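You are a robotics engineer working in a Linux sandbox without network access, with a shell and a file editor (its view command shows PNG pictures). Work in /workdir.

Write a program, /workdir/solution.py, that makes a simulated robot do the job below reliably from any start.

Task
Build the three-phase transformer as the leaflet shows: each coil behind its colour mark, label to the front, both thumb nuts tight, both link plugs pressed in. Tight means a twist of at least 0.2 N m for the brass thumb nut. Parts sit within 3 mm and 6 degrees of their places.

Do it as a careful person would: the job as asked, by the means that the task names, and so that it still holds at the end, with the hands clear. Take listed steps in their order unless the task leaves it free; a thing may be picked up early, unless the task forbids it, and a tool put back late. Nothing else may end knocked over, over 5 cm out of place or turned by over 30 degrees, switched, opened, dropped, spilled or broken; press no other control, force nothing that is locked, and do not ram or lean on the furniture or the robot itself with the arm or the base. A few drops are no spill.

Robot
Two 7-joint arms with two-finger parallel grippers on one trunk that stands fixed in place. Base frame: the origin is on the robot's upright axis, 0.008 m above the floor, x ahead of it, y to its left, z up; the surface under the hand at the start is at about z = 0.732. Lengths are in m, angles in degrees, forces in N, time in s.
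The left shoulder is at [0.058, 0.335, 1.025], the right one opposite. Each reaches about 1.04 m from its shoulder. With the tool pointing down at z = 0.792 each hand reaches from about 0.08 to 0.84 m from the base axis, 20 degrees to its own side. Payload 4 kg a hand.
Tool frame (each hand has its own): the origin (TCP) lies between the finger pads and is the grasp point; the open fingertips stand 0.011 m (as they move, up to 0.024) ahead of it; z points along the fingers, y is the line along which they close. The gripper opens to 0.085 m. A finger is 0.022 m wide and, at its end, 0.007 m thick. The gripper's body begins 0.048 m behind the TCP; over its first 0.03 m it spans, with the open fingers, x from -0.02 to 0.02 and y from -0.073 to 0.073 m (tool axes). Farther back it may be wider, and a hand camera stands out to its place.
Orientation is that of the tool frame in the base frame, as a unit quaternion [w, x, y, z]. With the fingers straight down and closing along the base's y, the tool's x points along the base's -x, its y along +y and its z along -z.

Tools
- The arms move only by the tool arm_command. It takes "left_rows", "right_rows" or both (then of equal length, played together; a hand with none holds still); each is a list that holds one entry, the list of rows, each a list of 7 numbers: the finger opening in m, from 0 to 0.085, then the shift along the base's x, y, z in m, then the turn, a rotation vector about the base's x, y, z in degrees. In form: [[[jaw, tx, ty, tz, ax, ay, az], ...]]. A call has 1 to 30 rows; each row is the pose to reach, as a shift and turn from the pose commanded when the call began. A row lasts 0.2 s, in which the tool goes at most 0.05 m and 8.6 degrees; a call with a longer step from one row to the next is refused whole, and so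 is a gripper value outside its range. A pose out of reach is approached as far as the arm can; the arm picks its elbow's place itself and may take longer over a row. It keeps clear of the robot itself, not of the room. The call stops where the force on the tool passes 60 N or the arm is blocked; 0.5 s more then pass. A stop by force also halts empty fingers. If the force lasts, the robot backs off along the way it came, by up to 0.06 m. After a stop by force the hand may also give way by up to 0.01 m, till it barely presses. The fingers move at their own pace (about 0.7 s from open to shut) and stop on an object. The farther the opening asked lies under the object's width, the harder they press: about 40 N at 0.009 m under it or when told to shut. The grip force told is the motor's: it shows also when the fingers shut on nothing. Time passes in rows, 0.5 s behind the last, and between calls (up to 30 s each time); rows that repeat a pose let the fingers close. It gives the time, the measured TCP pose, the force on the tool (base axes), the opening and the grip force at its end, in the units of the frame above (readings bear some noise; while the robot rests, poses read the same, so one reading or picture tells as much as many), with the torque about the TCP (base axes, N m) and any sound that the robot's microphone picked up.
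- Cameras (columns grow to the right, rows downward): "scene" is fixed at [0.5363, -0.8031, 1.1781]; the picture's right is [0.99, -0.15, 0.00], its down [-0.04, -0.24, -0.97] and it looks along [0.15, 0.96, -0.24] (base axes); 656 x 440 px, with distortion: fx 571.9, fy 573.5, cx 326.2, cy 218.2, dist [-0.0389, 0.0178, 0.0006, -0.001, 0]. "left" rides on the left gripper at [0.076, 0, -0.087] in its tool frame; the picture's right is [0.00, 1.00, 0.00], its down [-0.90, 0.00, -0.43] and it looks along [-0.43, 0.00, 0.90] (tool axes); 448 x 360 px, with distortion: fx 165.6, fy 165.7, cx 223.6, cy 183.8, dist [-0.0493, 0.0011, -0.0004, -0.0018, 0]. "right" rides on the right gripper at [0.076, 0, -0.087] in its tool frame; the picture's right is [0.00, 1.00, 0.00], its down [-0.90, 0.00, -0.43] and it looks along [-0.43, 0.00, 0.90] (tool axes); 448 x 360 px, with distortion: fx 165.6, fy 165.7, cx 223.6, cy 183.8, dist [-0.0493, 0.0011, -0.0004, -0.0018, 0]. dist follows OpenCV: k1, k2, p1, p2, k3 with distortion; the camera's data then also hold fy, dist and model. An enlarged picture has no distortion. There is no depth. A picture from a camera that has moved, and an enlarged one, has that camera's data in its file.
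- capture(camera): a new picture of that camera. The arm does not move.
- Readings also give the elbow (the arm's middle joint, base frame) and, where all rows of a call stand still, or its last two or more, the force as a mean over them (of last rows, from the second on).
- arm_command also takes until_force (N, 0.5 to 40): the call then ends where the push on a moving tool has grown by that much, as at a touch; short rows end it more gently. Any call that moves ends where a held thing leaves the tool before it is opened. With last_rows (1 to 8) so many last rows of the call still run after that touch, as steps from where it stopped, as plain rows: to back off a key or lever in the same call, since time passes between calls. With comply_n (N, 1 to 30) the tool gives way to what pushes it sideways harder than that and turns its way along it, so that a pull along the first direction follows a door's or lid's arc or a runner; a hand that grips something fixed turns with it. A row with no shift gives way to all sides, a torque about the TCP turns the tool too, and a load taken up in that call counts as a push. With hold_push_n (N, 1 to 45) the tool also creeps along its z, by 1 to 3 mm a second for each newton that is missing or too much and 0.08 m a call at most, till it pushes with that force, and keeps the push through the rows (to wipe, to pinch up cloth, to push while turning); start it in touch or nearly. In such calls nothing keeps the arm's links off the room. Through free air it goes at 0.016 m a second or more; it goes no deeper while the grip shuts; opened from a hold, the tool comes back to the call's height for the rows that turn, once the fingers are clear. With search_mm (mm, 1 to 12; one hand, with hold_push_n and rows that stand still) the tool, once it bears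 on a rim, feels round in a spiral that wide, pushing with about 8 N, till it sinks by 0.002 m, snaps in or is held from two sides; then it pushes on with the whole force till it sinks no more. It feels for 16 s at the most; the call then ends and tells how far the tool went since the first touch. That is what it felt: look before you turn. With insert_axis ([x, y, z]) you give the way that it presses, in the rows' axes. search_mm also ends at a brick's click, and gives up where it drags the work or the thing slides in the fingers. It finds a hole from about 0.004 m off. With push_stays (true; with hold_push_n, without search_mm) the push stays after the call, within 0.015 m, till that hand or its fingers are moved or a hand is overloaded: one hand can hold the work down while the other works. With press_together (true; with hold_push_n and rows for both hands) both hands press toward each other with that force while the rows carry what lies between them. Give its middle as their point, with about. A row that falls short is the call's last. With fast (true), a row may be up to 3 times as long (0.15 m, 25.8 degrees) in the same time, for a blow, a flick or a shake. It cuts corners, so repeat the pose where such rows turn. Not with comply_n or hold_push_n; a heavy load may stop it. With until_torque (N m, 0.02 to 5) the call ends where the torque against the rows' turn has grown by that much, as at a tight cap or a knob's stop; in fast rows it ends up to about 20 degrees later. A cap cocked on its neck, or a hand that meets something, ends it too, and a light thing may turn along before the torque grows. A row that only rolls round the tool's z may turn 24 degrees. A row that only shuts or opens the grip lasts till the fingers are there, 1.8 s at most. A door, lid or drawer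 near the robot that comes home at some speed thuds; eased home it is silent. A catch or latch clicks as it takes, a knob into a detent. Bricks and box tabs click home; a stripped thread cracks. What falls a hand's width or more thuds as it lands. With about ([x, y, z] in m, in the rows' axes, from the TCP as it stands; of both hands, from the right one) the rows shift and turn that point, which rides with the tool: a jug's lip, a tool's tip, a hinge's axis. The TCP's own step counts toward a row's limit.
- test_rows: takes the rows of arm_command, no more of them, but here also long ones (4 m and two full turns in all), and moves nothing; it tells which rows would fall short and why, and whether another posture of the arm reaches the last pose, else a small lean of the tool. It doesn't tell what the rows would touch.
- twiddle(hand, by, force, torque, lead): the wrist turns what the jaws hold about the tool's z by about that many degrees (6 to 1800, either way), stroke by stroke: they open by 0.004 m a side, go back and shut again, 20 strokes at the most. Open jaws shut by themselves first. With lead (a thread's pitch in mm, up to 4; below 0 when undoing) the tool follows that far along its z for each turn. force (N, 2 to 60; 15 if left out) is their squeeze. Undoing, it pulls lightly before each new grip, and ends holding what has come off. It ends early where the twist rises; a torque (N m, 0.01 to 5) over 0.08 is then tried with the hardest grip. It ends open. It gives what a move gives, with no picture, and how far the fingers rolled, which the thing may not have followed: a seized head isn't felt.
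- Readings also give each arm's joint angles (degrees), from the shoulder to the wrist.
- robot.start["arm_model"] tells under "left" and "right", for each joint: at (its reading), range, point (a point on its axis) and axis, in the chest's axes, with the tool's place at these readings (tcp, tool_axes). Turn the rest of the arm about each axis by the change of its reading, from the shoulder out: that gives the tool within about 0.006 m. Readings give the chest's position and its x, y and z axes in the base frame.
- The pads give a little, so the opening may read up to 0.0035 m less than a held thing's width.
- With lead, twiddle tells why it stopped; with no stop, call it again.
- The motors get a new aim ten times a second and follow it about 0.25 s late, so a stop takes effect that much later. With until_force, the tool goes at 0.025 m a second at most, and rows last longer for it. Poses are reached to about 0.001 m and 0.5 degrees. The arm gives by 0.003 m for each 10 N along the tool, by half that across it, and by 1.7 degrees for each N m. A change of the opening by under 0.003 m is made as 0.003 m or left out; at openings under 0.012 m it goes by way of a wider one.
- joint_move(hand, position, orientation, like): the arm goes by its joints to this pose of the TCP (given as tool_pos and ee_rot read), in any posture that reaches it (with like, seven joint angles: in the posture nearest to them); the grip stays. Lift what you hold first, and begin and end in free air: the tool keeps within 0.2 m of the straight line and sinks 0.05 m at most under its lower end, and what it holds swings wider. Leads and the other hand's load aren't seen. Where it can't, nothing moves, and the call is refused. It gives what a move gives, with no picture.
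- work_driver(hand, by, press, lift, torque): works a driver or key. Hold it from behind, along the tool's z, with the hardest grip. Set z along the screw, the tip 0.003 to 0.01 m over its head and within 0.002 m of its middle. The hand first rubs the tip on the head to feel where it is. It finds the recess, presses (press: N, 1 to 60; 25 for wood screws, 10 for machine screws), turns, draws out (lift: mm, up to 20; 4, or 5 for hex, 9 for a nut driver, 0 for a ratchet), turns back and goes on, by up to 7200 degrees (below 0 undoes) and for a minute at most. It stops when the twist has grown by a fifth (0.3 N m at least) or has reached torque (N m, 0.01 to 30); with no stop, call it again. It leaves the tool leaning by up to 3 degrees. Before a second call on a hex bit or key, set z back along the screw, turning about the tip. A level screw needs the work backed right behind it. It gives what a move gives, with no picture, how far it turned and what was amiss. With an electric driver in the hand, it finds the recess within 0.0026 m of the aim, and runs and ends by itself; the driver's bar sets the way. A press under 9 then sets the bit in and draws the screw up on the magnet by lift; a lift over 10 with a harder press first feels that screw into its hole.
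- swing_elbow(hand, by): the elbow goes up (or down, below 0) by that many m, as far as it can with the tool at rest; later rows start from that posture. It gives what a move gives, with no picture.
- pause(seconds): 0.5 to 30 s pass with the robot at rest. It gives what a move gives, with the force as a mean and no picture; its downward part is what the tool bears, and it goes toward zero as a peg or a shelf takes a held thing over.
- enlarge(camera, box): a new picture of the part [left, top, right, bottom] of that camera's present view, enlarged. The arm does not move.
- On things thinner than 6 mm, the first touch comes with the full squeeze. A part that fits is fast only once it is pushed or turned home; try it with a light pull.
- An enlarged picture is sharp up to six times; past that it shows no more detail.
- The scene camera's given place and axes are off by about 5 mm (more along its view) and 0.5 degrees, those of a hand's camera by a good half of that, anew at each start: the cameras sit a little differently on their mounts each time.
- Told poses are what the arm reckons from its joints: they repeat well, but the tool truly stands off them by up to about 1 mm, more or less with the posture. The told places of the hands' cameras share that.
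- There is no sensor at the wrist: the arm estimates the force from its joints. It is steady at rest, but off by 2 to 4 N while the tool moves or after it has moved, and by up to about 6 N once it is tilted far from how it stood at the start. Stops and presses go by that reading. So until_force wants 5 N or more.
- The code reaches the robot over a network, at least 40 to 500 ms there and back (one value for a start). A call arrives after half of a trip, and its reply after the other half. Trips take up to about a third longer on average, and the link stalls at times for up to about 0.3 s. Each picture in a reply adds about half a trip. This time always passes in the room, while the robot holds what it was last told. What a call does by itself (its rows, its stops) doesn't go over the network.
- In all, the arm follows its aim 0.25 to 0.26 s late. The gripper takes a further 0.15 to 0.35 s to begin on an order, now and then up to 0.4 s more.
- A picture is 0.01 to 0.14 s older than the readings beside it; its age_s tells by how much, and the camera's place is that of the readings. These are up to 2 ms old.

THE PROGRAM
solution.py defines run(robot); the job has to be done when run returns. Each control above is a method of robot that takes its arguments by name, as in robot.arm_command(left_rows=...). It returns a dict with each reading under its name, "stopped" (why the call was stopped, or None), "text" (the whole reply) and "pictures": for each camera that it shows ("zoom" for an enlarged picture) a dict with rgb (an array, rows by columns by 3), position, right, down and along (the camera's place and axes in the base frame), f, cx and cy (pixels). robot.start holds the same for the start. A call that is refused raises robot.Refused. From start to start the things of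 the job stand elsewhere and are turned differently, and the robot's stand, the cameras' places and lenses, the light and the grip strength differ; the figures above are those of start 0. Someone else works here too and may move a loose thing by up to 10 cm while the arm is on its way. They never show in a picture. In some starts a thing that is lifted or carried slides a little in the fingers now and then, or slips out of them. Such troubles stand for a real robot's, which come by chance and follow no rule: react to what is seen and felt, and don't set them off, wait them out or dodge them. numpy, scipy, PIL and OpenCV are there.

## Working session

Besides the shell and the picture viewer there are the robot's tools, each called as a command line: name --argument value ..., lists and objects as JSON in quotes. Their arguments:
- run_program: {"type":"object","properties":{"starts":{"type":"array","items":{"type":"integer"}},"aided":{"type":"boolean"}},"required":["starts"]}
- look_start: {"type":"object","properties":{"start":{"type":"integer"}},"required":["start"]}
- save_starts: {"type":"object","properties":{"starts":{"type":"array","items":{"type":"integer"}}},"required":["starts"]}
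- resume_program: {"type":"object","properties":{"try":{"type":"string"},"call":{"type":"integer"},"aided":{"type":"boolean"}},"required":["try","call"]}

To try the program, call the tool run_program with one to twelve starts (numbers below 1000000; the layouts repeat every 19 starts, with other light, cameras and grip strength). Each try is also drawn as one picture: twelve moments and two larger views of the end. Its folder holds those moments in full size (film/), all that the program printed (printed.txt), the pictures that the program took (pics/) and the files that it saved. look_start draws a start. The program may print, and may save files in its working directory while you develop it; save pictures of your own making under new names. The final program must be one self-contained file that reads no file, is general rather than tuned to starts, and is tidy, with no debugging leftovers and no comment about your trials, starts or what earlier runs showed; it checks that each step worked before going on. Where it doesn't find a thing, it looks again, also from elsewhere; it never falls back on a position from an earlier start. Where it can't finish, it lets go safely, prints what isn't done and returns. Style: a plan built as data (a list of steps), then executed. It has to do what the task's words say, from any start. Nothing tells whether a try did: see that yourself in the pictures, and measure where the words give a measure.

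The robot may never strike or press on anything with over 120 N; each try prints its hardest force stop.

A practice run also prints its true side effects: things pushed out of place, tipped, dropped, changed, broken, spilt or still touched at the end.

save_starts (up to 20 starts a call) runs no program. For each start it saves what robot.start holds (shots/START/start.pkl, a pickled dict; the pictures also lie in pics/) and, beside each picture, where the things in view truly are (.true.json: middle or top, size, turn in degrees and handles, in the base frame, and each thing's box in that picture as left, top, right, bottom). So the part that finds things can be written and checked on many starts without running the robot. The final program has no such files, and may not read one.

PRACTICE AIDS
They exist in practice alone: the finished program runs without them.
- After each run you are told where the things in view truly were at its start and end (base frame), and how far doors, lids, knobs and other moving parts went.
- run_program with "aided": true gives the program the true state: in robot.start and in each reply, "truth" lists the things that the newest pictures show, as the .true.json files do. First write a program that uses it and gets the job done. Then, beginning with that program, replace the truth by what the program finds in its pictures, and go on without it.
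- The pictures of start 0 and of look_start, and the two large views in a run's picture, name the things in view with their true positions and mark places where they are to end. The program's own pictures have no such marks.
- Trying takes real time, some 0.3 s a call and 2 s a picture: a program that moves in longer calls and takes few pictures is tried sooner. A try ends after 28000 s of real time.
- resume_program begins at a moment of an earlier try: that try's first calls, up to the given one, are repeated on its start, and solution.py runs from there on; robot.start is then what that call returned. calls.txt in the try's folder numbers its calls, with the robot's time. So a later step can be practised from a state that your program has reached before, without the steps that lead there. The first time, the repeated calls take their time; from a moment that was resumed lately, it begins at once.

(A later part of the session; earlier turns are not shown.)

```bash
cd /workdir && ls && wc -l src/* && cat src/00_head.py src/10_geometry.py src/20_shapes.py src/30_arm.py
```

```text
build.py
dev.py
dims.py
dims_base.py
dims_f.py
dims_nut.py
dims_parts.py
dims_plug.py
ed.py
lay.py
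mont.py
off.py
pics
pp.sh
runs
sheet.py
shots
solution.py
src
start0
t1.py
t2.py
t3.py
tmp
tri.py
xlib.py
   11 src/00_head.py
  105 src/10_geometry.py
  188 src/20_shapes.py
  167 src/30_arm.py
  307 src/40_sight.py
  154 src/45_parts.py
   36 src/50_hand.py
  177 src/60_bench.py
  220 src/70_worker.py
  132 src/80_plan.py
 1497 total
"""Builds the three-phase transformer kit with the left hand and its camera."""

import dataclasses
import functools
import itertools

import cv2
import numpy as np
from numpy.linalg import inv, norm
from scipy.optimize import least_squares
from scipy.spatial.transform import Rotation
# ---------------------------------------------------------------------------
# Geometry. A pose is a 4 x 4 matrix; lengths are in metres, angles in degrees.
# ---------------------------------------------------------------------------

MM = 0.001
UP = np.array([0.0, 0.0, 1.0])
CUBE = np.array(list(itertools.product((-1.0, 1.0), repeat=3)))


def pose(position=(0, 0, 0), axes=np.eye(3)):
    result = np.eye(4)
    result[:3, :3], result[:3, 3] = axes, position
    return result


def turn(axis, angle):
    return pose(axes=Rotation.from_euler(axis, angle, degrees=True).as_matrix())


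def shift(x=0.0, y=0.0, z=0.0):
    return pose((x, y, z))


def apply(frame, points):
    return np.asarray(points) @ frame[:3, :3].T + frame[:3, 3]


def nudged(frame, step):
    """The pose shifted by step[:3] and turned in place by the rotation vector step[3:] (rad)."""
    return pose(frame[:3, 3] + step[:3], Rotation.from_rotvec(step[3:]).as_matrix() @ frame[:3, :3])


def step_between(first, second):
    spin = Rotation.from_matrix(second[:3, :3] @ first[:3, :3].T).as_rotvec()
    return np.r_[second[:3, 3] - first[:3, 3], spin]


def apart(first, second):
    """Distance and angle between two poses."""
    step = step_between(first, second)
    return norm(step[:3]), np.degrees(norm(step[3:]))


def wrap(angle):
    return (angle + 180.0) % 360.0 - 180.0


def heading(vector):
    return np.degrees(np.arctan2(vector[1], vector[0]))


def tilt(frame):
    return np.degrees(np.arccos(np.clip(frame[2, 2], -1, 1)))


def swing(source, target):
    """The shortest rotation vector that takes one unit vector to another."""
    axis = np.cross(source, target)
    return axis / max(norm(axis), 1e-12) * np.arctan2(norm(axis), np.dot(source, target))


def box(x, y, z):
    """A box from its three ranges in mm, as (pose of its middle, half sizes)."""
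    ranges = np.array([x, y, z], float) * MM
    return pose(ranges.mean(1)), np.abs(ranges[:, 1] - ranges[:, 0]) / 2


def placed(frame, boxes):
    return [(frame @ middle, half) for middle, half in boxes]


def corners(boxes):
    return np.vstack([apply(middle, CUBE * half) for middle, half in boxes])


def skin(boxes, spacing):
    """Points spread over the faces of boxes."""
    result = []
    for middle, half in boxes:
        ticks = [np.linspace(-1, 1, int(np.ceil(2 * size / spacing)) + 1) for size in half]
        grid = np.stack(np.meshgrid(*ticks), -1).reshape(-1, 3)
        result.append(apply(middle, grid[np.abs(grid).max(1) == 1] * half))
    return np.vstack(result)


def clearance(points, boxes):
    """Each point's distance from the nearest box (below 0 inside it)."""
    result = np.ones(len(points))
    for middle, half in boxes:
        over = np.abs((points - middle[:3, 3]) @ middle[:3, :3]) - half
        result = np.minimum(result, norm(np.maximum(over, 0), axis=1) + np.minimum(over.max(1), 0))
    return result


def hidden(eye, points, boxes, margin=0.0):
    """Which points have a box, grown by the margin, between them and the eye."""
    result = np.zeros(len(points), bool)
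    for middle, half in boxes:
        origin = (eye - middle[:3, 3]) @ middle[:3, :3]
        rays = (points - eye) @ middle[:3, :3] + 1e-12
        size = np.maximum(half + margin, 0)
        first, second = (-size - origin) / rays, (size - origin) / rays
        enter, leave = np.minimum(first, second).max(1), np.maximum(first, second).min(1)
        result |= (enter < leave) & (enter < 1) & (leave > 0)
    return result
# ---------------------------------------------------------------------------
# The kit's shapes, given in mm. Each has x along the transformer, y to its back
# and z up from its own underside.
# ---------------------------------------------------------------------------

SIDES = (-1, 1)
COLOURS = ("mat", "red", "green", "yellow", "blue", "orange", "brass", "iron", "white", "pin", "hole",
           "holder")
LIMB_X = {"yellow": -62, "green": 0, "red": 62}
CORE_Y, RAIL_TOP, LIMB_TOP, BAR_TOP = 20, 38, 94, 122
STUD_X, STUD_TOP, PITCH = 97, 135, 1.25
BAR_HEIGHT, LIP = 15, 11
SOCKET_X, SOCKET_Y, SOCKET_TOP = 27, -50, 30
PIN_X, PIN_LENGTH, PLUG_HEIGHT = 9.5, 11, 35
HOLDER_X, HOLDER_TOP = 25, 20


def line(start, end, spacing=2.5):
    """Edge samples: rows of a point and the edge's direction there."""
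    start, way = np.array(start, float), np.subtract(end, start)
    count = max(int(norm(way) / spacing), 2)
    parts = (np.arange(count)[:, None] + 0.5) / count
    return np.c_[(start + parts * way) * MM, np.tile(way / norm(way), (count, 1))]


def rectangle(x, y, z, half_x, half_y, spacing=2.5):
    ends = [(x + i * half_x, y + j * half_y, z) for i, j in ((-1, -1), (1, -1), (1, 1), (-1, 1))]
    return np.vstack([line(ends[k - 1], ends[k], spacing) for k in range(4)])


def uprights(x, y, heights, half_x, half_y, spacing=2.5):
    return np.vstack([line(*[(x + i * half_x, y + j * half_y, z) for z in heights], spacing)
                      for i in SIDES for j in SIDES])


def circle(x, y, z, radius, count=24):
    angles = np.arange(count) * 2 * np.pi / count
    cos, sin = np.cos(angles), np.sin(angles)
    return np.c_[np.c_[x + radius * cos, y + radius * sin, z + 0 * cos] * MM, -sin, cos, 0 * cos]


def disc(radius, heights):
    """A cylinder as a fan of boxes."""
    strip = [box((-0.97 * radius, 0.97 * radius), (-0.26 * radius, 0.26 * radius), heights)]
    return [placed(turn("z", angle), strip)[0] for angle in range(0, 180, 30)]


def facets(solids, spacing):
    """Small cells that cover the outside of the boxes: middles, and normals as long as their area."""
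    points, normals = [], []
    for index, (middle, half) in enumerate(solids):
        counts = np.ceil(2 * half / spacing).astype(int)
        for axis, side in itertools.product(range(3), SIDES):
            ticks = [[side] if k == axis else (2 * np.arange(n) + 1) / n - 1 for k, n in enumerate(counts)]
            cells = apply(middle, np.stack(np.meshgrid(*ticks), -1).reshape(-1, 3) * half)
            normal = side * middle[:3, axis]
            bare = (clearance(cells + 1e-5 * normal, solids) > 0) & (clearance(cells, solids[:index]) > 1e-6)
            points.append(cells[bare])
            normals.append(np.tile(normal * 4 * half.prod() / half[axis] / len(cells), (bare.sum(), 1)))
    return np.vstack(points), np.vstack(normals)


class Shape:
    """How a thing looks: solid boxes, sharp edges, upright round rods and the colour of its faces."""

    def __init__(self, solids, edges, paint, grain, rods=(), painted=None, phases=(0,)):
        self.solids, self.edges, self.rods, self.phases = solids, np.vstack(edges), rods, phases
        self.corners = corners(solids)
        self.middle = (self.corners.min(0) + self.corners.max(0)) / 2
        self.radius = norm(self.corners - self.middle, axis=1).max()
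        self.cells, self.normals = facets(painted or solids, grain * MM)
        self.paint = np.array([COLOURS.index(paint(*cell / MM)) for cell in self.cells])

    def outline(self, eye):
        """The edges, with the flanks of the rods as an eye at this place sees them."""
        edges = [self.edges]
        for x, y, heights, radius in self.rods:
            way = eye[:2] / MM - (x, y)
            for side in SIDES:
                angle = np.arctan2(way[1], way[0]) + side * np.arccos(min(radius / norm(way), 1))
                ends = [(x + radius * np.cos(angle), y + radius * np.sin(angle), z) for z in heights]
                edges.append(line(*ends, spacing=radius / 2))
        return np.vstack(edges)


def base_shape():
    def paint(x, y, z):
        for colour, middle in LIMB_X.items():
            if abs(x - middle) < 20 and abs(y + 18) < 10:
                return colour
        return "white" if abs(y + 51) < 10 and (abs(x) < 10 or 58 < abs(x) < 94) else "iron"

    sockets = [i * SOCKET_X + j * PIN_X for i in SIDES for j in SIDES]
    studs = [side * STUD_X for side in SIDES]
    solids = [box((-115, 115), (-72, 72), (0, 14)), box((-84, 84), (-3, 43), (14, RAIL_TOP))]
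    solids += [box((x - 12, x + 12), (8, 32), (14, LIMB_TOP - 1.5)) for x in LIMB_X.values()]
    solids += [box((x - 6.5, x + 6.5), (-56.5, -43.5), (14, SOCKET_TOP)) for x in sockets]
    edges = [rectangle(side * 76, -52, 14, 18.05, 9.1) for side in SIDES]
    edges += [circle(x, SOCKET_Y, SOCKET_TOP, radius) for x in sockets for radius in (3.45, 4.65)]
    for x in LIMB_X.values():
        edges += [rectangle(x, -18, 14, 20, 10), rectangle(x, CORE_Y, LIMB_TOP, 10.5, 10.5),
                  uprights(x, CORE_Y, (45, 91), 12, 12, 4)]
    rods = []
    for x in studs:
        edges += [circle(x, CORE_Y, STUD_TOP, 2, 16)]
        rods += [(x, CORE_Y, (40, 110), 4.95), (x, CORE_Y, (115, 133.5), 2.97)]
    return Shape(solids, edges, paint, 5, rods, painted=[box((-105, 105), (-68, -5), (13.9, 14))])


def holder_shape():
    tubes = [(i * HOLDER_X, j * PIN_X) for i in SIDES for j in SIDES]
    solids = [box((-43, 43), (-22, 22), (0, 8))]
    solids += [box((x - 6.5, x + 6.5), (y - 6.5, y + 6.5), (8, HOLDER_TOP)) for x, y in tubes]
    edges = [rectangle(0, 0, 6.5, 43, 22), circle(0, 0, 8.3, 2.3, 12)]
    edges += [circle(x, y, HOLDER_TOP, radius, 12) for x, y in tubes for radius in (3.45, 4.65)]
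    return Shape(solids, edges, lambda x, y, z: "holder", 4, painted=solids[:1])


def coil_shape(colour):
    def paint(x, y, z):
        if z > 52 and abs(x) < 20 and abs(y + 19.5) < 4.5:
            return colour
        if abs(z - 26.2) > 23.2:
            return "iron"
        if abs(z - 26) > 16:
            return "orange"
        return "white" if y < -24 and abs(x) < 17 and abs(z - 26) < 10 else colour

    solids = [box((-25, 25), (-25, 25), (3, 49.4))]
    solids += [box((-26, 26), (-26, 26), heights) for heights in ((0, 3), (49.4, 52.4))]
    edges = [rectangle(0, 0, z, 26, 26) for z in (0, 49.4, 52.4)]
    edges += [rectangle(0, 0, 52.4, 12.6, 12.6, 1.5), rectangle(0, -19.5, 52.4, 20, 4.5, 1.5),
              uprights(0, 0, (10, 42), 25, 25)]
    return Shape(solids, edges, paint, 3.3)


def yoke_shape():
    edges = [rectangle(0, 0, z, 74, 12) for z in (0, 24)] + [uprights(0, 0, (0, 24), 74, 12)]
    return Shape([box((-74, 74), (-12, 12), (0, 24))], edges, lambda x, y, z: "iron", 5)


def bar_shape():
    solids = [box((-110, 110), (-16.5, 16.5), (LIP, BAR_HEIGHT))]
    solids += [box((-74, 74), (side * 13, side * 16.5), (0, LIP)) for side in SIDES]
    edges = [rectangle(0, 0, z, 109.9, 16.4) for z in (LIP + 0.1, BAR_HEIGHT - 0.1)]
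    for side in SIDES:
        edges += [circle(side * STUD_X, 0, z, 4.3, 32) for z in (LIP, BAR_HEIGHT)]
        edges += [line((-74, side * 16.5, 0), (74, side * 16.5, 0))]
    return Shape(solids, edges, lambda x, y, z: "blue", 6)


def nut_shape():
    def paint(x, y, z):
        return "hole" if np.hypot(x, y) < 3 else "brass"

    def knurl(z, radius):
        points = [apply(turn("z", 7.5 * k), (radius * (1, 0.95)[k % 2], 0, z)) for k in range(48)]
        return np.vstack([line(points[k - 1], points[k]) for k in range(48)])

    low, top, bevel = 5, 16, 0.8
    edges = [circle(0, 0, z, 3.25, 32) for z in (0, top)] + [circle(0, 0, 0, 7.5, 40)]
    edges += [knurl(top, 13 - bevel), knurl(top - bevel, 13), knurl(low + bevel, 13), knurl(low, 13 - bevel)]
    solids = disc(12.4, (low + bevel, top - bevel)) + disc(11.7, (low, top)) + disc(7.4, (0, low))
    return Shape(solids, edges, paint, 2.2, painted=disc(12.4, (low, top)) + solids[-6:], phases=(0, -5, 5))


def plug_shape():
    def paint(x, y, z):
        if z > PLUG_HEIGHT - 0.1 and abs(x) < 9.5 and abs(y) < 0.9:
            return "pin"
        return "orange" if z > PIN_LENGTH - 0.1 else "pin"

    middle, half, bevel = np.array([0, 0, 23]), np.array([15.5, 6.5, 12]), 2
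    pins = [side * PIN_X for side in SIDES]
    solids = [(pose(middle * MM), (half - bevel * (1 - axis)) * MM) for axis in np.eye(3)]
    solids += [box((x - 1.5, x + 1.5), (-1.5, 1.5), (0, PIN_LENGTH)) for x in pins]
    edges = [rectangle(0, 0, PLUG_HEIGHT + 0.2, 9.55, 0.9, 0.8)]
    for face, across, along in itertools.permutations(np.eye(3)):
        for i, j in itertools.product(SIDES, SIDES):
            ends = [middle + i * face * half + (j * across + k * along) * (half - bevel) for k in SIDES]
            edges.append(line(*ends, spacing=1.5))
    return Shape(solids, edges, paint, 2, [(x, 0, (2, 10.5), 2) for x in pins])


BASE, HOLDER, YOKE, BAR = base_shape(), holder_shape(), yoke_shape(), bar_shape()
NUT, PLUG = nut_shape(), plug_shape()
STUDS = [box((x - r, x + r), (CORE_Y - r, CORE_Y + r), (14, top))
         for x in (-STUD_X, STUD_X) for r, top in ((5, 112), (3, STUD_TOP))]
# ---------------------------------------------------------------------------
# The arm
# ---------------------------------------------------------------------------

OPEN = 0.085
POINTING_DOWN = turn("x", 180)
PAD_BOXES, FINGER_BOXES = 4, 10


class Setback(Exception):
    """A step went wrong in a way that a new attempt may mend."""


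def fingertip(opening):
    """How far the fingertips stand ahead of the TCP at this opening."""
    return np.sqrt(0.0572 ** 2 - (opening / 2 - 0.0051) ** 2) - 0.0326


def gripper(opening):
    """The hand as boxes in the tool frame; the pads come first, then fingers and palm."""
    gap, tip = opening / 2 / MM, fingertip(opening) / MM

    def link(side, start, end, breadth):
        start, end = np.array([0, side * start[0], start[1]]), np.array([0, side * end[0], end[1]])
        frame = pose((start + end) / 2 * MM) @ turn("x", heading((end - start)[1:]))
        return frame, np.array([breadth, norm(end - start) / 2 + 6, 6.5]) * MM

    boxes = [box((-11, 11), (side * gap, side * (gap + 6.5)), (tip - 38, tip)) for side in SIDES]
    boxes += [box((-8.5, 8.5), (side * (gap + 6), side * (gap + 13)), (tip - 44, tip - 6)) for side in SIDES]
    boxes += [link(side, (gap + 7, tip - 45), (13, -77), 19) for side in SIDES]
    boxes += [link(side, (gap + 24, tip - 50), (56 + np.sqrt(gap), tip - 87 - gap / 4), 14.5) for side in SIDES]
    return boxes + [
        box((-15, 15), (-26, 26), (-70, -47)),
        box((-15, 15), (-56, 56), (-100, -66)),
        box((-38, 38), (-38, 38), (-140, -100)),
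        box((-46, 46), (-46, 46), (-340, -140)),
        box((-54, -30), (-17, 17), (-118, -82)),
        box((38, 77), (-46, 46), (-162, -137)),
        box((62, 98), (-14, 14), (-115, -81)),
    ]


def lean_and_yaw(frame):
    """A tool pose's lean from straight down (rotation vector) and the heading of its x axis."""
    lean = swing(-UP, frame[:3, 2])
    return lean, heading(Rotation.from_rotvec(-lean).apply(frame[:3, 0]))


def tool_pose(position, yaw, lean=np.zeros(3)):
    return pose(position, Rotation.from_rotvec(lean).as_matrix()) @ turn("z", yaw) @ POINTING_DOWN


class Arm:
    """One arm: its readings, what it can reach, and moves to absolute poses."""

    def __init__(self, robot, side):
        self.robot, self.side, self.reading = robot, side, robot.start
        model = robot.start["arm_model"][side]
        joints = np.array(model["point"])
        self.shoulder = joints[1] + robot.start["chest position"]
        self.upper_arm = norm(joints[3] - joints[1])
        self.forearm = norm(joints[5] - joints[3])
        self.length = norm(model["tcp"] - joints[5])
        self.roll_sign = -np.sign(model["axis"][6] @ (model["tcp"] - joints[5]))
        self.aim, self.jaw = self.pose, OPEN

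    def read(self, name):
        return np.array(self.reading[f"{self.side}_{name}"])

    @property
    def pose(self):
        w, x, y, z = self.read("ee_rot")
        return pose(self.read("tool_pos"), Rotation.from_quat([x, y, z, w]).as_matrix())

    @property
    def force(self):
        return self.read("contact_force")

    @property
    def opening(self):
        return max(float(self.read("grip_width")), 0.0)

    def bearing(self, point):
        return heading(point - self.shoulder)

    def reaches(self, frames, spare=0.008):
        """Whether elbow and wrist can bend as a tool pose, or each of many, needs."""
        span = frames[..., :3, 3] - self.length * frames[..., :3, 2] - self.shoulder
        length = norm(span, axis=-1, keepdims=True)
        along = span / length
        above = UP - along * along[..., 2:]
        above /= norm(above, axis=-1, keepdims=True)
        cosine = (length ** 2 + self.forearm ** 2 - self.upper_arm ** 2) / (2 * length * self.forearm)
        forearm = cosine * along - np.sqrt(np.maximum(1 - cosine ** 2, 0)) * above
        return ((length[..., 0] > 0.26 + spare) & (length[..., 0] < self.upper_arm + self.forearm - spare)
                & ((forearm * frames[..., :3, 2]).sum(-1) > np.cos(np.radians(112))))

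    def within_reach(self, frame, pivot=None):
        """The pose, leant about the pivot just enough for the arm to reach it."""
        pivot = frame[:3, 3] if pivot is None else pivot
        hinge = pose(pivot) @ turn("z", self.bearing(pivot))
        for angle in sorted(range(-60, 40, 2), key=abs):
            leant = hinge @ turn("y", angle) @ inv(hinge) @ frame
            if self.reaches(leant):
                return leant
        return frame

    def route(self, stops, pace):
        """Row poses through the stops; the tool rolls the way that the wrist has room for."""
        joints = self.read("joint angles")
        roll, here, rows = self.roll_sign * (joints[4] + joints[6]), self.aim, []
        for stop in stops:
            (lean, yaw), (next_lean, next_yaw) = lean_and_yaw(here), lean_and_yaw(stop)
            start, end = here[:3, 3], stop[:3, 3]
            yaw = self.bearing(start) + roll + wrap(yaw - self.bearing(start) - roll)
            roll = yaw + wrap(next_yaw - yaw) - self.bearing(end)
            if abs(roll) > 185 and abs(wrap(next_yaw - yaw)) > 20:
                roll = wrap(roll)
            spin = self.bearing(end) + roll - yaw
            sweep = abs(spin) + np.degrees(norm(next_lean - lean))
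            count = int(max(norm(end - start) / pace, sweep / 8)) + 1
            for part in np.arange(1, count + 1) / count:
                rows.append(tool_pose(start + part * (end - start), yaw + part * spin,
                                      lean + part * (next_lean - lean)))
            here = stop
        return rows

    def rows(self, frames):
        steps = [step_between(self.aim, frame) for frame in frames]
        rows = [np.r_[self.jaw, step[:3], np.degrees(step[3:])].tolist() for step in steps]
        return {f"{self.side}_rows": [rows]}

    def play(self, frames, **options):
        """Runs row poses; returns why they ended early, or None."""
        for first in range(0, len(frames), 21):
            batch = frames[first:first + 21]
            self.reading = self.robot.arm_command(**self.rows(batch), **options)
            short = "".join(str(why) for name, why in self.reading.items() if "out of reach" in name)
            if self.reading["stopped"] or short:
                self.aim = self.pose
                return self.reading["stopped"] or f"out of reach: {short}"
            self.aim = batch[-1]
        return None

    def move(self, *stops, pace=0.04):
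        """Moves through free air and comes to rest."""
        frames = self.route(stops, pace)
        stopped = self.play(frames + frames[-1:])
        if stopped:
            raise Setback(f"a move ended early ({stopped})")
        distance, angle = apart(self.aim, self.pose)
        trust = 1.0 if distance > 1.2 * MM or angle > 0.5 else 0.4
        self.aim = nudged(self.aim, trust * step_between(self.aim, self.pose))

    def feel(self, goal, force, pace=0.004):
        """Moves toward the goal until the push has grown by this force; returns why it stopped."""
        return self.play(self.route([goal], pace), until_force=force)

    def twiddle(self, turns, **options):
        """Screws down what lies between the fingers; returns why it stopped, or None."""
        self.reading = self.robot.twiddle(hand=self.side, by=max(360 * turns, 10), lead=PITCH, **options)
        self.aim, self.jaw = self.pose, self.opening
        return self.reading["stopped"]

    def grip(self, opening):
        self.jaw = float(np.clip(opening, 0, OPEN))
        self.play([self.aim] * 3)
```

```bash
cd /workdir && cat src/40_sight.py src/45_parts.py
```

```text
# ---------------------------------------------------------------------------
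# Pictures, and fitting shapes to them
# ---------------------------------------------------------------------------

MAT_TINT = np.array([0.70, 1.0, 0.81])


def camera_pose(picture):
    axes = np.column_stack([picture[name] for name in ("right", "down", "along")])
    return pose(picture["position"], Rotation.from_matrix(axes).as_matrix())


def sample(image, pixels):
    """The image's values at an array of pixel positions, 0 outside it."""
    flat = pixels.reshape(-1, pixels.shape[-2], 2).astype(np.float32)
    return cv2.remap(image, flat, None, cv2.INTER_LINEAR).reshape(pixels.shape[:-1] + image.shape[2:])


def ramp(values, low, high):
    return np.clip((values - low) / (high - low), 0, 1)


def mat_tint(pictures):
    """The green mat's colour in these pictures, with its green channel as 1."""
    pixels = np.vstack([rgb[::4, ::4].reshape(-1, 3) for rgb in pictures]).astype(float)
    red, green, blue = pixels.T
    mat = pixels[(green > 1.12 * red) & (green > 1.02 * blue) & (green > 40) & (green < 248)]
    return np.median(mat / mat[:, 1:2], 0) if len(mat) else MAT_TINT


def classify(rgb, tint):
    """For each of COLOURS, how much each pixel looks like it (0 to 1)."""
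    image = cv2.GaussianBlur(rgb.astype(np.float32), (0, 0), 0.8) * np.float32(MAT_TINT / tint / 255)
    hue, saturation, value = cv2.split(cv2.cvtColor(image, cv2.COLOR_RGB2HSV))

    def hued(middle, spread, least):
        return ramp(np.abs(wrap(hue - middle)), spread + 3, spread - 3) * ramp(saturation, 0.8 * least, 1.2 * least)

    matlike = hued(145, 22, 0.17) * ramp(saturation, 0.46, 0.38)
    light = value / (np.median(value[matlike > 0.9]) if (matlike > 0.9).mean() > 0.03 else 0.65)
    grey, dark = ramp(saturation, 0.24, 0.14), ramp(light, 0.36, 0.24)
    glare = hued(150, 35, 0.06) * ramp(value, 0.9, 0.96)
    maps = {
        "mat": np.maximum(matlike * (1 - dark), glare),
        "red": hued(-2, 15, 0.33),
        "green": hued(133, 15, 0.3) * ramp(saturation, 0.35, 0.43),
        "yellow": hued(55, 13, 0.38),
        "blue": hued(215, 22, 0.28),
        "orange": hued(28, 15, 0.36),
        "brass": np.maximum(hued(65, 33, 0.2), ramp(saturation, 0.2, 0.1) * ramp(light, 1.05, 1.3)),
        "iron": np.maximum(grey * ramp(light, 1.3, 1.05), dark),
        "white": grey * ramp(light, 0.55, 0.85),
        "pin": 0.4 * (1 - hued(28, 15, 0.36)) + 0.6 * grey,
        "hole": ramp(light, 0.85, 0.55),
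    }
    maps["holder"] = np.maximum(maps["white"], 0.6 * maps["orange"])
    return np.stack([maps[name] for name in COLOURS]).astype(np.float32)


class View:
    """An enlarged picture from the hand camera, with where the camera and the hand were."""

    def __init__(self, eye, picture, opening):
        self.eye, self.rgb, self.focus = eye, picture["rgb"], picture["f"]
        self.centre = np.array([picture["cx"], picture["cy"]]) - 0.5
        self.size = np.array(self.rgb.shape[1::-1])
        self.told, self.opening, self.load = camera_pose(picture), opening, []
        self.tone = cv2.GaussianBlur(np.sqrt(self.rgb.astype(np.float32) / 255 + 0.02), (0, 0), 0.8)

    @property
    def camera(self):
        return self.told @ self.eye.correction

    @property
    def tool(self):
        return self.told @ inv(self.eye.mount)

    @property
    def hand(self):
        return placed(self.tool, gripper(self.opening)[:FINGER_BOXES]) + self.load

    def unblocked(self):
        return ~self.cover(self.hand, MM) & self.rgb.any(2)

    def evidence(self):
        """For each colour and pixel: from 1 (it is that colour) to -1 (it isn't), 0 behind the hand."""
        return (2 * classify(self.rgb, self.eye.tint) - 1) * self.unblocked

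    def looks_like(self, *colours):
        return self.evidence[[COLOURS.index(colour) for colour in colours]].max(0)

    def project(self, points, camera=None):
        camera = self.camera if camera is None else camera
        local = (points - camera[:3, 3]) @ camera[:3, :3]
        return self.centre + self.focus * local[..., :2] / np.maximum(local[..., 2:], 0.005)

    def on_level(self, pixels, height):
        """Where the rays through these pixels meet a level plane."""
        rays = np.c_[(pixels - self.centre) / self.focus, np.ones(len(pixels))] @ self.camera[:3, :3].T
        return self.camera[:3, 3] + rays * (height - self.camera[2, 3]) / np.minimum(rays[:, 2:], -0.05)

    def scale(self, point):
        """Pixels per metre at this point."""
        return self.focus / max((point - self.camera[:3, 3]) @ self.camera[:3, 2], 0.02)

    def shows(self, pixels, border=0):
        return ((pixels > border) & (pixels < self.size - 1 - border)).all(-1)

    def cover(self, boxes, margin=0.0):
        """The pixels that these boxes, grown by the margin, cover."""
        mask = np.zeros(self.rgb.shape[:2], np.uint8)
        for middle, half in boxes:
            pixels = np.clip(self.project(apply(middle, CUBE * (half + margin))), -9000, 9000)
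            cv2.fillConvexPoly(mask, cv2.convexHull(np.round(pixels).astype(np.int32)), 1)
        return mask > 0


class Match:
    """A shape's visible edge samples in one view, each paired with the nearest edge in the picture."""

    def __init__(self, view, shape, frame, reach, blockers=()):
        eye = view.camera[:3, 3]
        edges = shape.outline(apply(inv(frame), eye))
        points = apply(frame, edges[:, :3])
        self.reach = float(np.clip(np.round(reach * view.scale(apply(frame, shape.middle))), 2, 25))
        seen = view.shows(view.project(points), self.reach + 3)
        seen &= ~hidden(eye, points, placed(frame, shape.solids), -0.25 * MM)
        seen &= ~hidden(eye, points, view.hand + list(blockers), 0.8 * MM)
        self.view, self.expected = view, int(seen.sum())
        self.points, self.normals, self.targets = np.zeros((0, 3)), np.zeros((0, 2)), np.zeros(0)
        if self.expected:
            self.pair(frame, edges[seen])

    def pair(self, frame, edges):
        pixels = self.view.project(apply(frame, edges[:, :3]))
        along = self.view.project(apply(frame, edges[:, :3] + 1e-4 * edges[:, 3:])) - pixels
        along /= norm(along, axis=1, keepdims=True) + 1e-12
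        across = np.c_[-along[:, 1], along[:, 0]]
        offsets = np.arange(-self.reach - 1, self.reach + 1.1, 0.5)
        scan = pixels[:, None] + offsets[:, None] * across[:, None]
        profile = np.mean([sample(self.view.tone, scan + k * along[:, None]) for k in range(-2, 3)], 0)
        slope = norm(profile[:, 2:] - profile[:, :-2], axis=2)
        before, here, after, offsets = slope[:, :-2], slope[:, 1:-1], slope[:, 2:], offsets[2:-2]
        merit = (here >= np.maximum(before, after)) * here / (here + 0.03) * np.exp(-(offsets / self.reach) ** 2)
        best = np.arange(len(edges)), merit.argmax(1)
        curve = np.minimum(before[best] - 2 * here[best] + after[best], -1e-9)
        targets = (pixels * across).sum(1) + offsets[best[1]] + 0.25 * (before[best] - after[best]) / curve
        found = merit[best] > 0.22
        self.points, self.normals, self.targets = edges[found, :3], across[found], targets[found]

    def errors(self, frame, camera=None):
        return (self.view.project(apply(frame, self.points), camera) * self.normals).sum(1) - self.targets

    def residuals(self, frame, camera=None):
        """The errors in pixels, with those of stray pairs damped."""
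        errors, soft = self.errors(frame, camera), self.reach / 4
        return np.sign(errors) * soft * np.sqrt(np.log1p((errors / soft) ** 2))


def leeway(shifts, turns, frame=np.eye(4)):
    """How far a fit may stray: shifts in mm and turns in degrees, along and about the frame's axes."""
    sizes = np.r_[np.broadcast_to(shifts, 3) * MM, np.radians(np.broadcast_to(turns, 3))]
    return np.kron(np.eye(2), frame[:3, :3]) * sizes


def fit_edges(views, shape, guess, slack, blockers=(), reaches=(2.5, 1.5, 0.8, 0.5), start=None):
    """Refines a pose on the pictures' edges; returns it with the share of edges that agree."""
    pivot = shift(*shape.middle)

    def moved(steps):
        return nudged(guess @ pivot, slack @ steps) @ inv(pivot)

    def residuals(steps):
        frame = moved(steps)
        return np.concatenate([match.residuals(frame) for match in matches] + [steps])

    steps = np.zeros(6) if start is None else inv(slack) @ step_between(guess @ pivot, start @ pivot)
    for reach in reaches:
        matches = [Match(view, shape, moved(steps), reach * MM, blockers) for view in views]
        steps = least_squares(residuals, steps, method="lm", max_nfev=70).x
    frame = moved(steps)
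    agreeing = sum((np.abs(match.errors(frame)) < 1).sum() for match in matches)
    return frame, agreeing / max(sum(match.expected for match in matches), 30)


def best_fit(fits):
    return max(fits, key=lambda fit: fit[1])


def fit_mount(views, eye, base):
    """Finds how the camera really sits on the hand from views of the base; returns the base's pose."""
    slacks = [leeway(4, 0.5), leeway(10, (0.05, 0.05, 3))] + [leeway(0.25, 0.04)] * len(views)
    slack = np.concatenate([np.diag(each) for each in slacks])
    start, steps = eye.correction, np.zeros(len(slack))

    def unpack(steps):
        mount, frame, *wobbles = (steps * slack).reshape(-1, 6)
        correction = start @ nudged(np.eye(4), mount)
        cameras = [nudged(view.told, wobble) @ correction for view, wobble in zip(views, wobbles)]
        return correction, nudged(base, frame), cameras

    def residuals(steps):
        _, frame, cameras = unpack(steps)
        return np.concatenate([match.errors(frame, camera)[close] for match, camera, close
                               in zip(matches, cameras, agreeing)] + [steps])

    def seen_in(view):
        guesses = [climb([view], BASE, [shift(z=rise * MM) @ base], leeway((5, 5, 0), 0))[0] for rise in (-7, 0, 7)]
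        return best_fit(fit_edges([view], BASE, guess, leeway(5, 0.5), reaches=(4, 3, 1.5, 0.8))
                        for guess in guesses + [base])[0]

    frames = [seen_in(view) for view in views]
    matches = [Match(view, BASE, frame, 0.8 * MM) for view, frame in zip(views, frames)]
    agreeing = [np.abs(match.errors(frame)) < 0.7 for match, frame in zip(matches, frames)]
    eye.correction, base, _ = unpack(least_squares(residuals, steps, method="lm").x)
    return base


def colour_score(views, shape, axes, middles, stride=1):
    """For many poses at once: the area (m2) of the shape that has the right colour less the area
    that hasn't, and the whole area, both as means over the views."""
    cells, normals = np.float32(shape.cells - shape.middle)[::stride], np.float32(shape.normals)[::stride]
    paint = shape.paint[::stride]
    weights = np.where(paint == COLOURS.index("hole"), np.float32(5), np.float32(1))
    score = whole = 0
    for view in views:
        camera = view.camera
        turned = np.float32(camera[:3, :3].T @ axes)
        places = np.float32((middles - camera[:3, 3]) @ camera[:3, :3])
        local = turned @ cells.T + places[:, :, None]
        sight = -(places / norm(places, axis=1, keepdims=True))[:, None] @ turned
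        areas = np.maximum(sight[:, 0] @ normals.T, 0) * weights
        pixels = (local[:, :2] / local[:, 2:]).transpose(0, 2, 1) * view.focus + np.float32(view.centre)
        for colour in np.unique(paint):
            chosen = paint == colour
            score += (sample(view.evidence[colour], pixels[:, chosen]) * areas[:, chosen]).sum(1)
        whole += areas.sum(1)
    return score / len(views), whole / len(views)


def colour_fit(views, shape, frame):
    """How well the colours match at this pose, from -1 to 1."""
    score, whole = colour_score(views, shape, frame[None, :3, :3], apply(frame, shape.middle)[None])
    return float(score[0] / whole[0])


def climb(views, shape, frames, slack, keep=1, rounds=14):
    """Improves many poses by random steps, dropping the worse ones; returns the best few."""
    random, tries = np.random.default_rng(0), 10
    axes = np.array([frame[:3, :3] for frame in frames])
    middles = np.array([apply(frame, shape.middle) for frame in frames])
    for count in range(rounds):
        tries = min(max(tries, 240 // len(axes)), 60)
        steps = random.normal(size=(len(axes), tries, 6)) * 0.12 ** (count / rounds)
        steps *= random.random(steps.shape) < 0.6
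        steps[:, 0] = 0
        steps = steps.reshape(-1, 6) @ slack.T
        axes = Rotation.from_rotvec(steps[:, 3:]).as_matrix() @ np.repeat(axes, tries, 0)
        middles = np.repeat(middles, tries, 0) + steps[:, :3]
        scores = colour_score(views, shape, axes, middles, 5 if len(axes) > 400 else 1)[0].reshape(-1, tries)
        order = np.argsort(-scores.max(1))[:max(keep, int(0.55 * len(scores)))]
        best = order * tries + scores.argmax(1)[order]
        axes, middles = axes[best], middles[best]
    return [pose(middle, turned) @ shift(*-shape.middle) for turned, middle in zip(axes, middles)]


class Chart:
    """A level grid over a part of the bench, onto which views are drawn."""

    CELL = 2 * MM

    def __init__(self, frame, x_range, y_range):
        x, y = np.meshgrid(np.arange(*x_range, self.CELL), np.arange(*y_range, self.CELL))
        self.frame, self.points = frame, apply(frame, np.stack([x, y, 0 * x], -1))

    def draw(self, views, colours, height=0.0, known=()):
        """The mean evidence for any of the colours at this height; known things count against."""
        total, seen = 0, 0
        for view in views:
            pixels = view.project(self.points + height * UP)
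            weight = np.where(view.cover(known, MM), np.float32(-0.1), np.float32(1))
            total += sample(np.where(weight < 0, weight, view.looks_like(*colours)), pixels)
            seen += sample(np.abs(weight) * view.unblocked, pixels)
        return ((total - 0.05) / (seen + 0.05)).astype(np.float32)

    def spots(self, image, length, width, count):
        """The best places for a patch of this size that stands out from its surroundings."""
        reach = int((length / 2 + 0.015) / self.CELL)
        x, y = np.meshgrid(*[np.arange(-reach, reach + 1) * self.CELL] * 2)
        angles = np.arange(0, 180, 6) if length > 2 * width else [0]
        responses = []
        for angle in np.radians(angles):
            along, across = x * np.cos(angle) + y * np.sin(angle), y * np.cos(angle) - x * np.sin(angle)
            outside = np.hypot(np.maximum(np.abs(along) - (length - width) / 2, 0), across) - width / 2
            core, rim = outside < 0, np.abs(outside - 0.009) < 0.004
            kernel = np.float32(0.6 * core / core.sum() - 0.4 * rim / rim.sum())
            responses.append(cv2.filter2D(image, -1, kernel, borderType=cv2.BORDER_REPLICATE))
        best, turns, found = np.max(responses, 0), np.argmax(responses, 0), []
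        while len(found) < count and best.max() > 0.15:
            cell = np.unravel_index(best.argmax(), best.shape)
            spot = pose(self.points[cell], self.frame[:3, :3]) @ turn("z", angles[turns[cell]])
            found.append((best[cell], spot))
            near = np.abs(apply(inv(spot), self.points)[..., :2]) < (0.7 * length, 0.7 * width)
            best[near.all(-1)] = 0
        return found
# ---------------------------------------------------------------------------
# The loose parts: how they can lie, how they can be held and how they are found
# ---------------------------------------------------------------------------

UPRIGHT, HALF_TURN, UPSIDE_DOWN = np.eye(4), turn("z", 180), turn("x", 180)
ON_FACE = [turn("x", 90), turn("x", -90)]
ON_END = [turn("y", 90), turn("y", -90)]
FINGER_GAP = 5 * MM


@dataclasses.dataclass
class Faces:
    """Two opposite faces that the pads can hold, in mm and degrees."""

    heading: float      # of the line from one face to the other
    width: float        # between them
    breadth: float
    heights: tuple


@dataclasses.dataclass(eq=False)
class Kind:
    """What all parts of one kind share."""

    name: str
    shape: Shape
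    colours: tuple      # what gives it away from afar
    footprint: tuple    # length and width from above, in m
    least_match: float  # the match of colours and edges that counts as seeing it
    rests: list         # the ways it can lie on the mat
    alike: list         # turns that leave it the same
    similar: list       # moves that leave its outline nearly the same
    faces: list

    def grasps(self):
        """All ways to hold it: the tool's poses in the part's frame, the widths and the flaws."""
        found = [grasp for faces in self.faces for grasp in grasps_on(self.shape, faces)]
        return [np.array(column) for column in zip(*found)]


def grasps_on(shape, faces):
    """Grasps on a pair of faces; a small or off-centre patch under the pads is a flaw."""
    width, (low, high) = faces.width * MM, faces.heights
    centre = shift(z=(low + high) / 2 * MM) @ turn("z", faces.heading - 90)
    x, z = np.meshgrid(np.arange(-10.5, 11), -np.arange(0.5, 36))
    pad = np.c_[x.ravel(), 0 * x.ravel(), z.ravel()] * MM
    surface, body = skin(shape.solids[:3], 8 * MM), gripper(width)[FINGER_BOXES - 2:]
    spacing = max(min(high - low, faces.breadth) / 7, 2)
    for pitch, bite, aside in itertools.product(np.arange(-180, 180, 7.5), range(-2, 6), (0, -5, 5)):
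        tips = turn("y", pitch) @ POINTING_DOWN @ shift(aside * MM, 0, bite * spacing * MM)
        points = apply(tips, pad) / MM
        patch = points[(np.abs(points[:, 0]) < faces.breadth / 2) & (np.abs(points[:, 2]) < (high - low) / 2)]
        if len(patch) < 55:
            continue
        flaw = 150 / len(patch) + norm(patch.mean(0)) / (1.5 * spacing + 3) + abs(aside) / 15
        for side in (UPRIGHT, HALF_TURN):
            hold = centre @ tips @ shift(z=-fingertip(width)) @ side
            if clearance(apply(inv(hold), surface), body).min() > 8 * MM:
                yield hold, width, flaw


def flipped(height):
    return shift(z=2 * height * MM) @ UPSIDE_DOWN


def coil_kind(colour):
    turns = [turn("z", angle) @ way for angle in range(0, 360, 90) for way in (UPRIGHT, flipped(26.2))]
    return Kind(f"{colour} coil", coil_shape(colour), (colour, "iron", "orange"), (0.052, 0.052), 1.05,
                [UPRIGHT, UPSIDE_DOWN] + ON_FACE + ON_END, [UPRIGHT], turns[1:],
                [Faces(way, 52, 48, (0, 52)) for way in (0, 90)])


COILS = {colour: coil_kind(colour) for colour in LIMB_X}
IRON_YOKE = Kind("iron yoke", YOKE, ("iron",), (0.148, 0.024), 1.2, [UPRIGHT],
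                 [UPRIGHT, HALF_TURN], [], [Faces(90, 24, 148, (1, 23))])
CLAMP_BAR = Kind("clamp bar", BAR, ("blue",), (0.21, 0.028), 1.0, [UPRIGHT, UPSIDE_DOWN] + ON_FACE,
                 [UPRIGHT, HALF_TURN], [flipped(7.5)], [Faces(90, 33, 148, (0, 15))])
THUMB_NUT = Kind("thumb nut", NUT, ("brass",), (0.024, 0.024), 0.9, [UPRIGHT, UPSIDE_DOWN] + ON_FACE,
                 [turn("z", way) for way in range(0, 360, 30)], [flipped(10.5)],
                 [Faces(way, 26, 12, (5, 16)) for way in range(0, 180, 30)])
LINK_PLUG = Kind("link plug", PLUG, ("orange",), (0.018, 0.018), 1.25, ON_FACE + ON_END + [UPSIDE_DOWN],
                 [UPRIGHT, HALF_TURN], [flipped(23)], [Faces(0, 31, 11, (12, 34)), Faces(90, 13, 28, (12, 34))])
PLUG_HOLDER = Kind("plug holder", HOLDER, ("holder",), (0.088, 0.042), 0.9, [UPRIGHT], [UPRIGHT], [], [])


def resting(shape, spot, way):
    """The shape's pose when it lies this way with its middle over the spot."""
    frame = way @ shift(*-shape.middle)
    return spot @ shift(z=-apply(frame, shape.corners)[:, 2].min()) @ frame


def levelled(shape, frame, level):
    """The pose with its most upright axis made quite upright, and on the mat if it nearly is."""
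    axis = max((side * frame[:3, k] for k in range(3) for side in SIDES), key=lambda axis: axis[2])
    frame = nudged(frame @ shift(*shape.middle), np.r_[0, 0, 0, swing(axis, UP)]) @ shift(*-shape.middle)
    gap = apply(frame, shape.corners)[:, 2].min() - level
    return shift(z=-gap) @ frame if gap < 4.5 * MM else frame


def refine(views, shape, guess, slack, blockers):
    """An edge fit, with the sum of its colour match and its edge match."""
    frame, edges = best_fit(fit_edges(views, shape, guess @ turn("z", phase), slack, blockers)
                            for phase in shape.phases)
    if len(shape.phases) > 1:
        frame = frame @ turn("z", heading(guess[:3, 0] @ frame[:3, :3]))
    return frame, edges + colour_fit(views, shape, frame)


def follow(views, shape, guess, slack, blockers):
    """The pose of a part that is at or near the guess, and how well it matches."""
    near = refine(views, shape, guess, slack, blockers)
    far = best_fit(refine(views, shape, other, slack, blockers)
                   for other in climb(views, shape, [guess] * 6, 2 * slack, 2))
    return far if far[1] > near[1] + 0.08 else near


def recognise(views, kind, spot, level, blockers):
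    """The best pose of a part near the spot, and how well it matches."""
    shape, slender = kind.shape, kind.footprint[0] > 2 * kind.footprint[1]
    guesses = [resting(shape, spot, turn("z", yaw) @ way)
               for way in kind.rests + [turn("z", 10)] for yaw in range(0, 360, 180 if slender else 20)]
    slack = leeway(4, (1, 1, 3)) if slender else leeway(np.array([1, 1, 0.7]) * (3 + 80 * shape.radius), 9)
    free = leeway(3, 4)
    fit = best_fit(refine(views, shape, guess, free, blockers) for guess in climb(views, shape, guesses, slack, 5))
    fit = best_fit([fit] + [refine(views, shape, fit[0] @ move, free, blockers) for move in kind.similar])
    flat = follow(views, shape, levelled(shape, fit[0], level), leeway((2, 2, 0.3), (0.02, 0.02, 3)), blockers)
    return flat if flat[1] > fit[1] - 0.1 else fit


def candidates(views, chart, kind, known, levels=(0.0,), count=4):
    """Spots where a part of this kind may lie, the likeliest first."""
    found = []
    for level in levels:
        height = level + 1.3 * kind.shape.middle[2]
        image = chart.draw(views, kind.colours, height, known)
        if len(kind.colours) > 2:
            own = np.maximum(chart.draw(views, kind.colours[:1], height, known) + 0.8, 0)
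            image = (image + 1) * ramp(cv2.blur(own, (45, 45)), 0, 0.025) - 1
        found += [(merit, shift(z=level) @ spot) for merit, spot in chart.spots(image, *kind.footprint, count)]
    return [spot for _, spot in sorted(found, key=lambda item: -item[0])]


def recognise_base(views, chart):
    """The base's pose from its yellow and red marks, or None."""
    marks = [[spot[:3, 3] for _, spot in chart.spots(chart.draw(views, [colour], 14 * MM), 0.041, 0.02, 8)]
             for colour in ("yellow", "red")]
    guesses = [pose((left + right) / 2) @ turn("z", heading(right - left)) @ shift(y=18 * MM)
               for left, right in itertools.product(*marks) if abs(norm(right - left) - 0.124) < 0.025]
    if not guesses:
        return None
    guess = climb(views, BASE, guesses, leeway(6, (0, 0, 3)))[0]
    frame, edges = fit_edges(views, BASE, guess, leeway(4, (0.01, 0.01, 2)), reaches=(4, 3))
    return frame if edges > 0.15 else None
```

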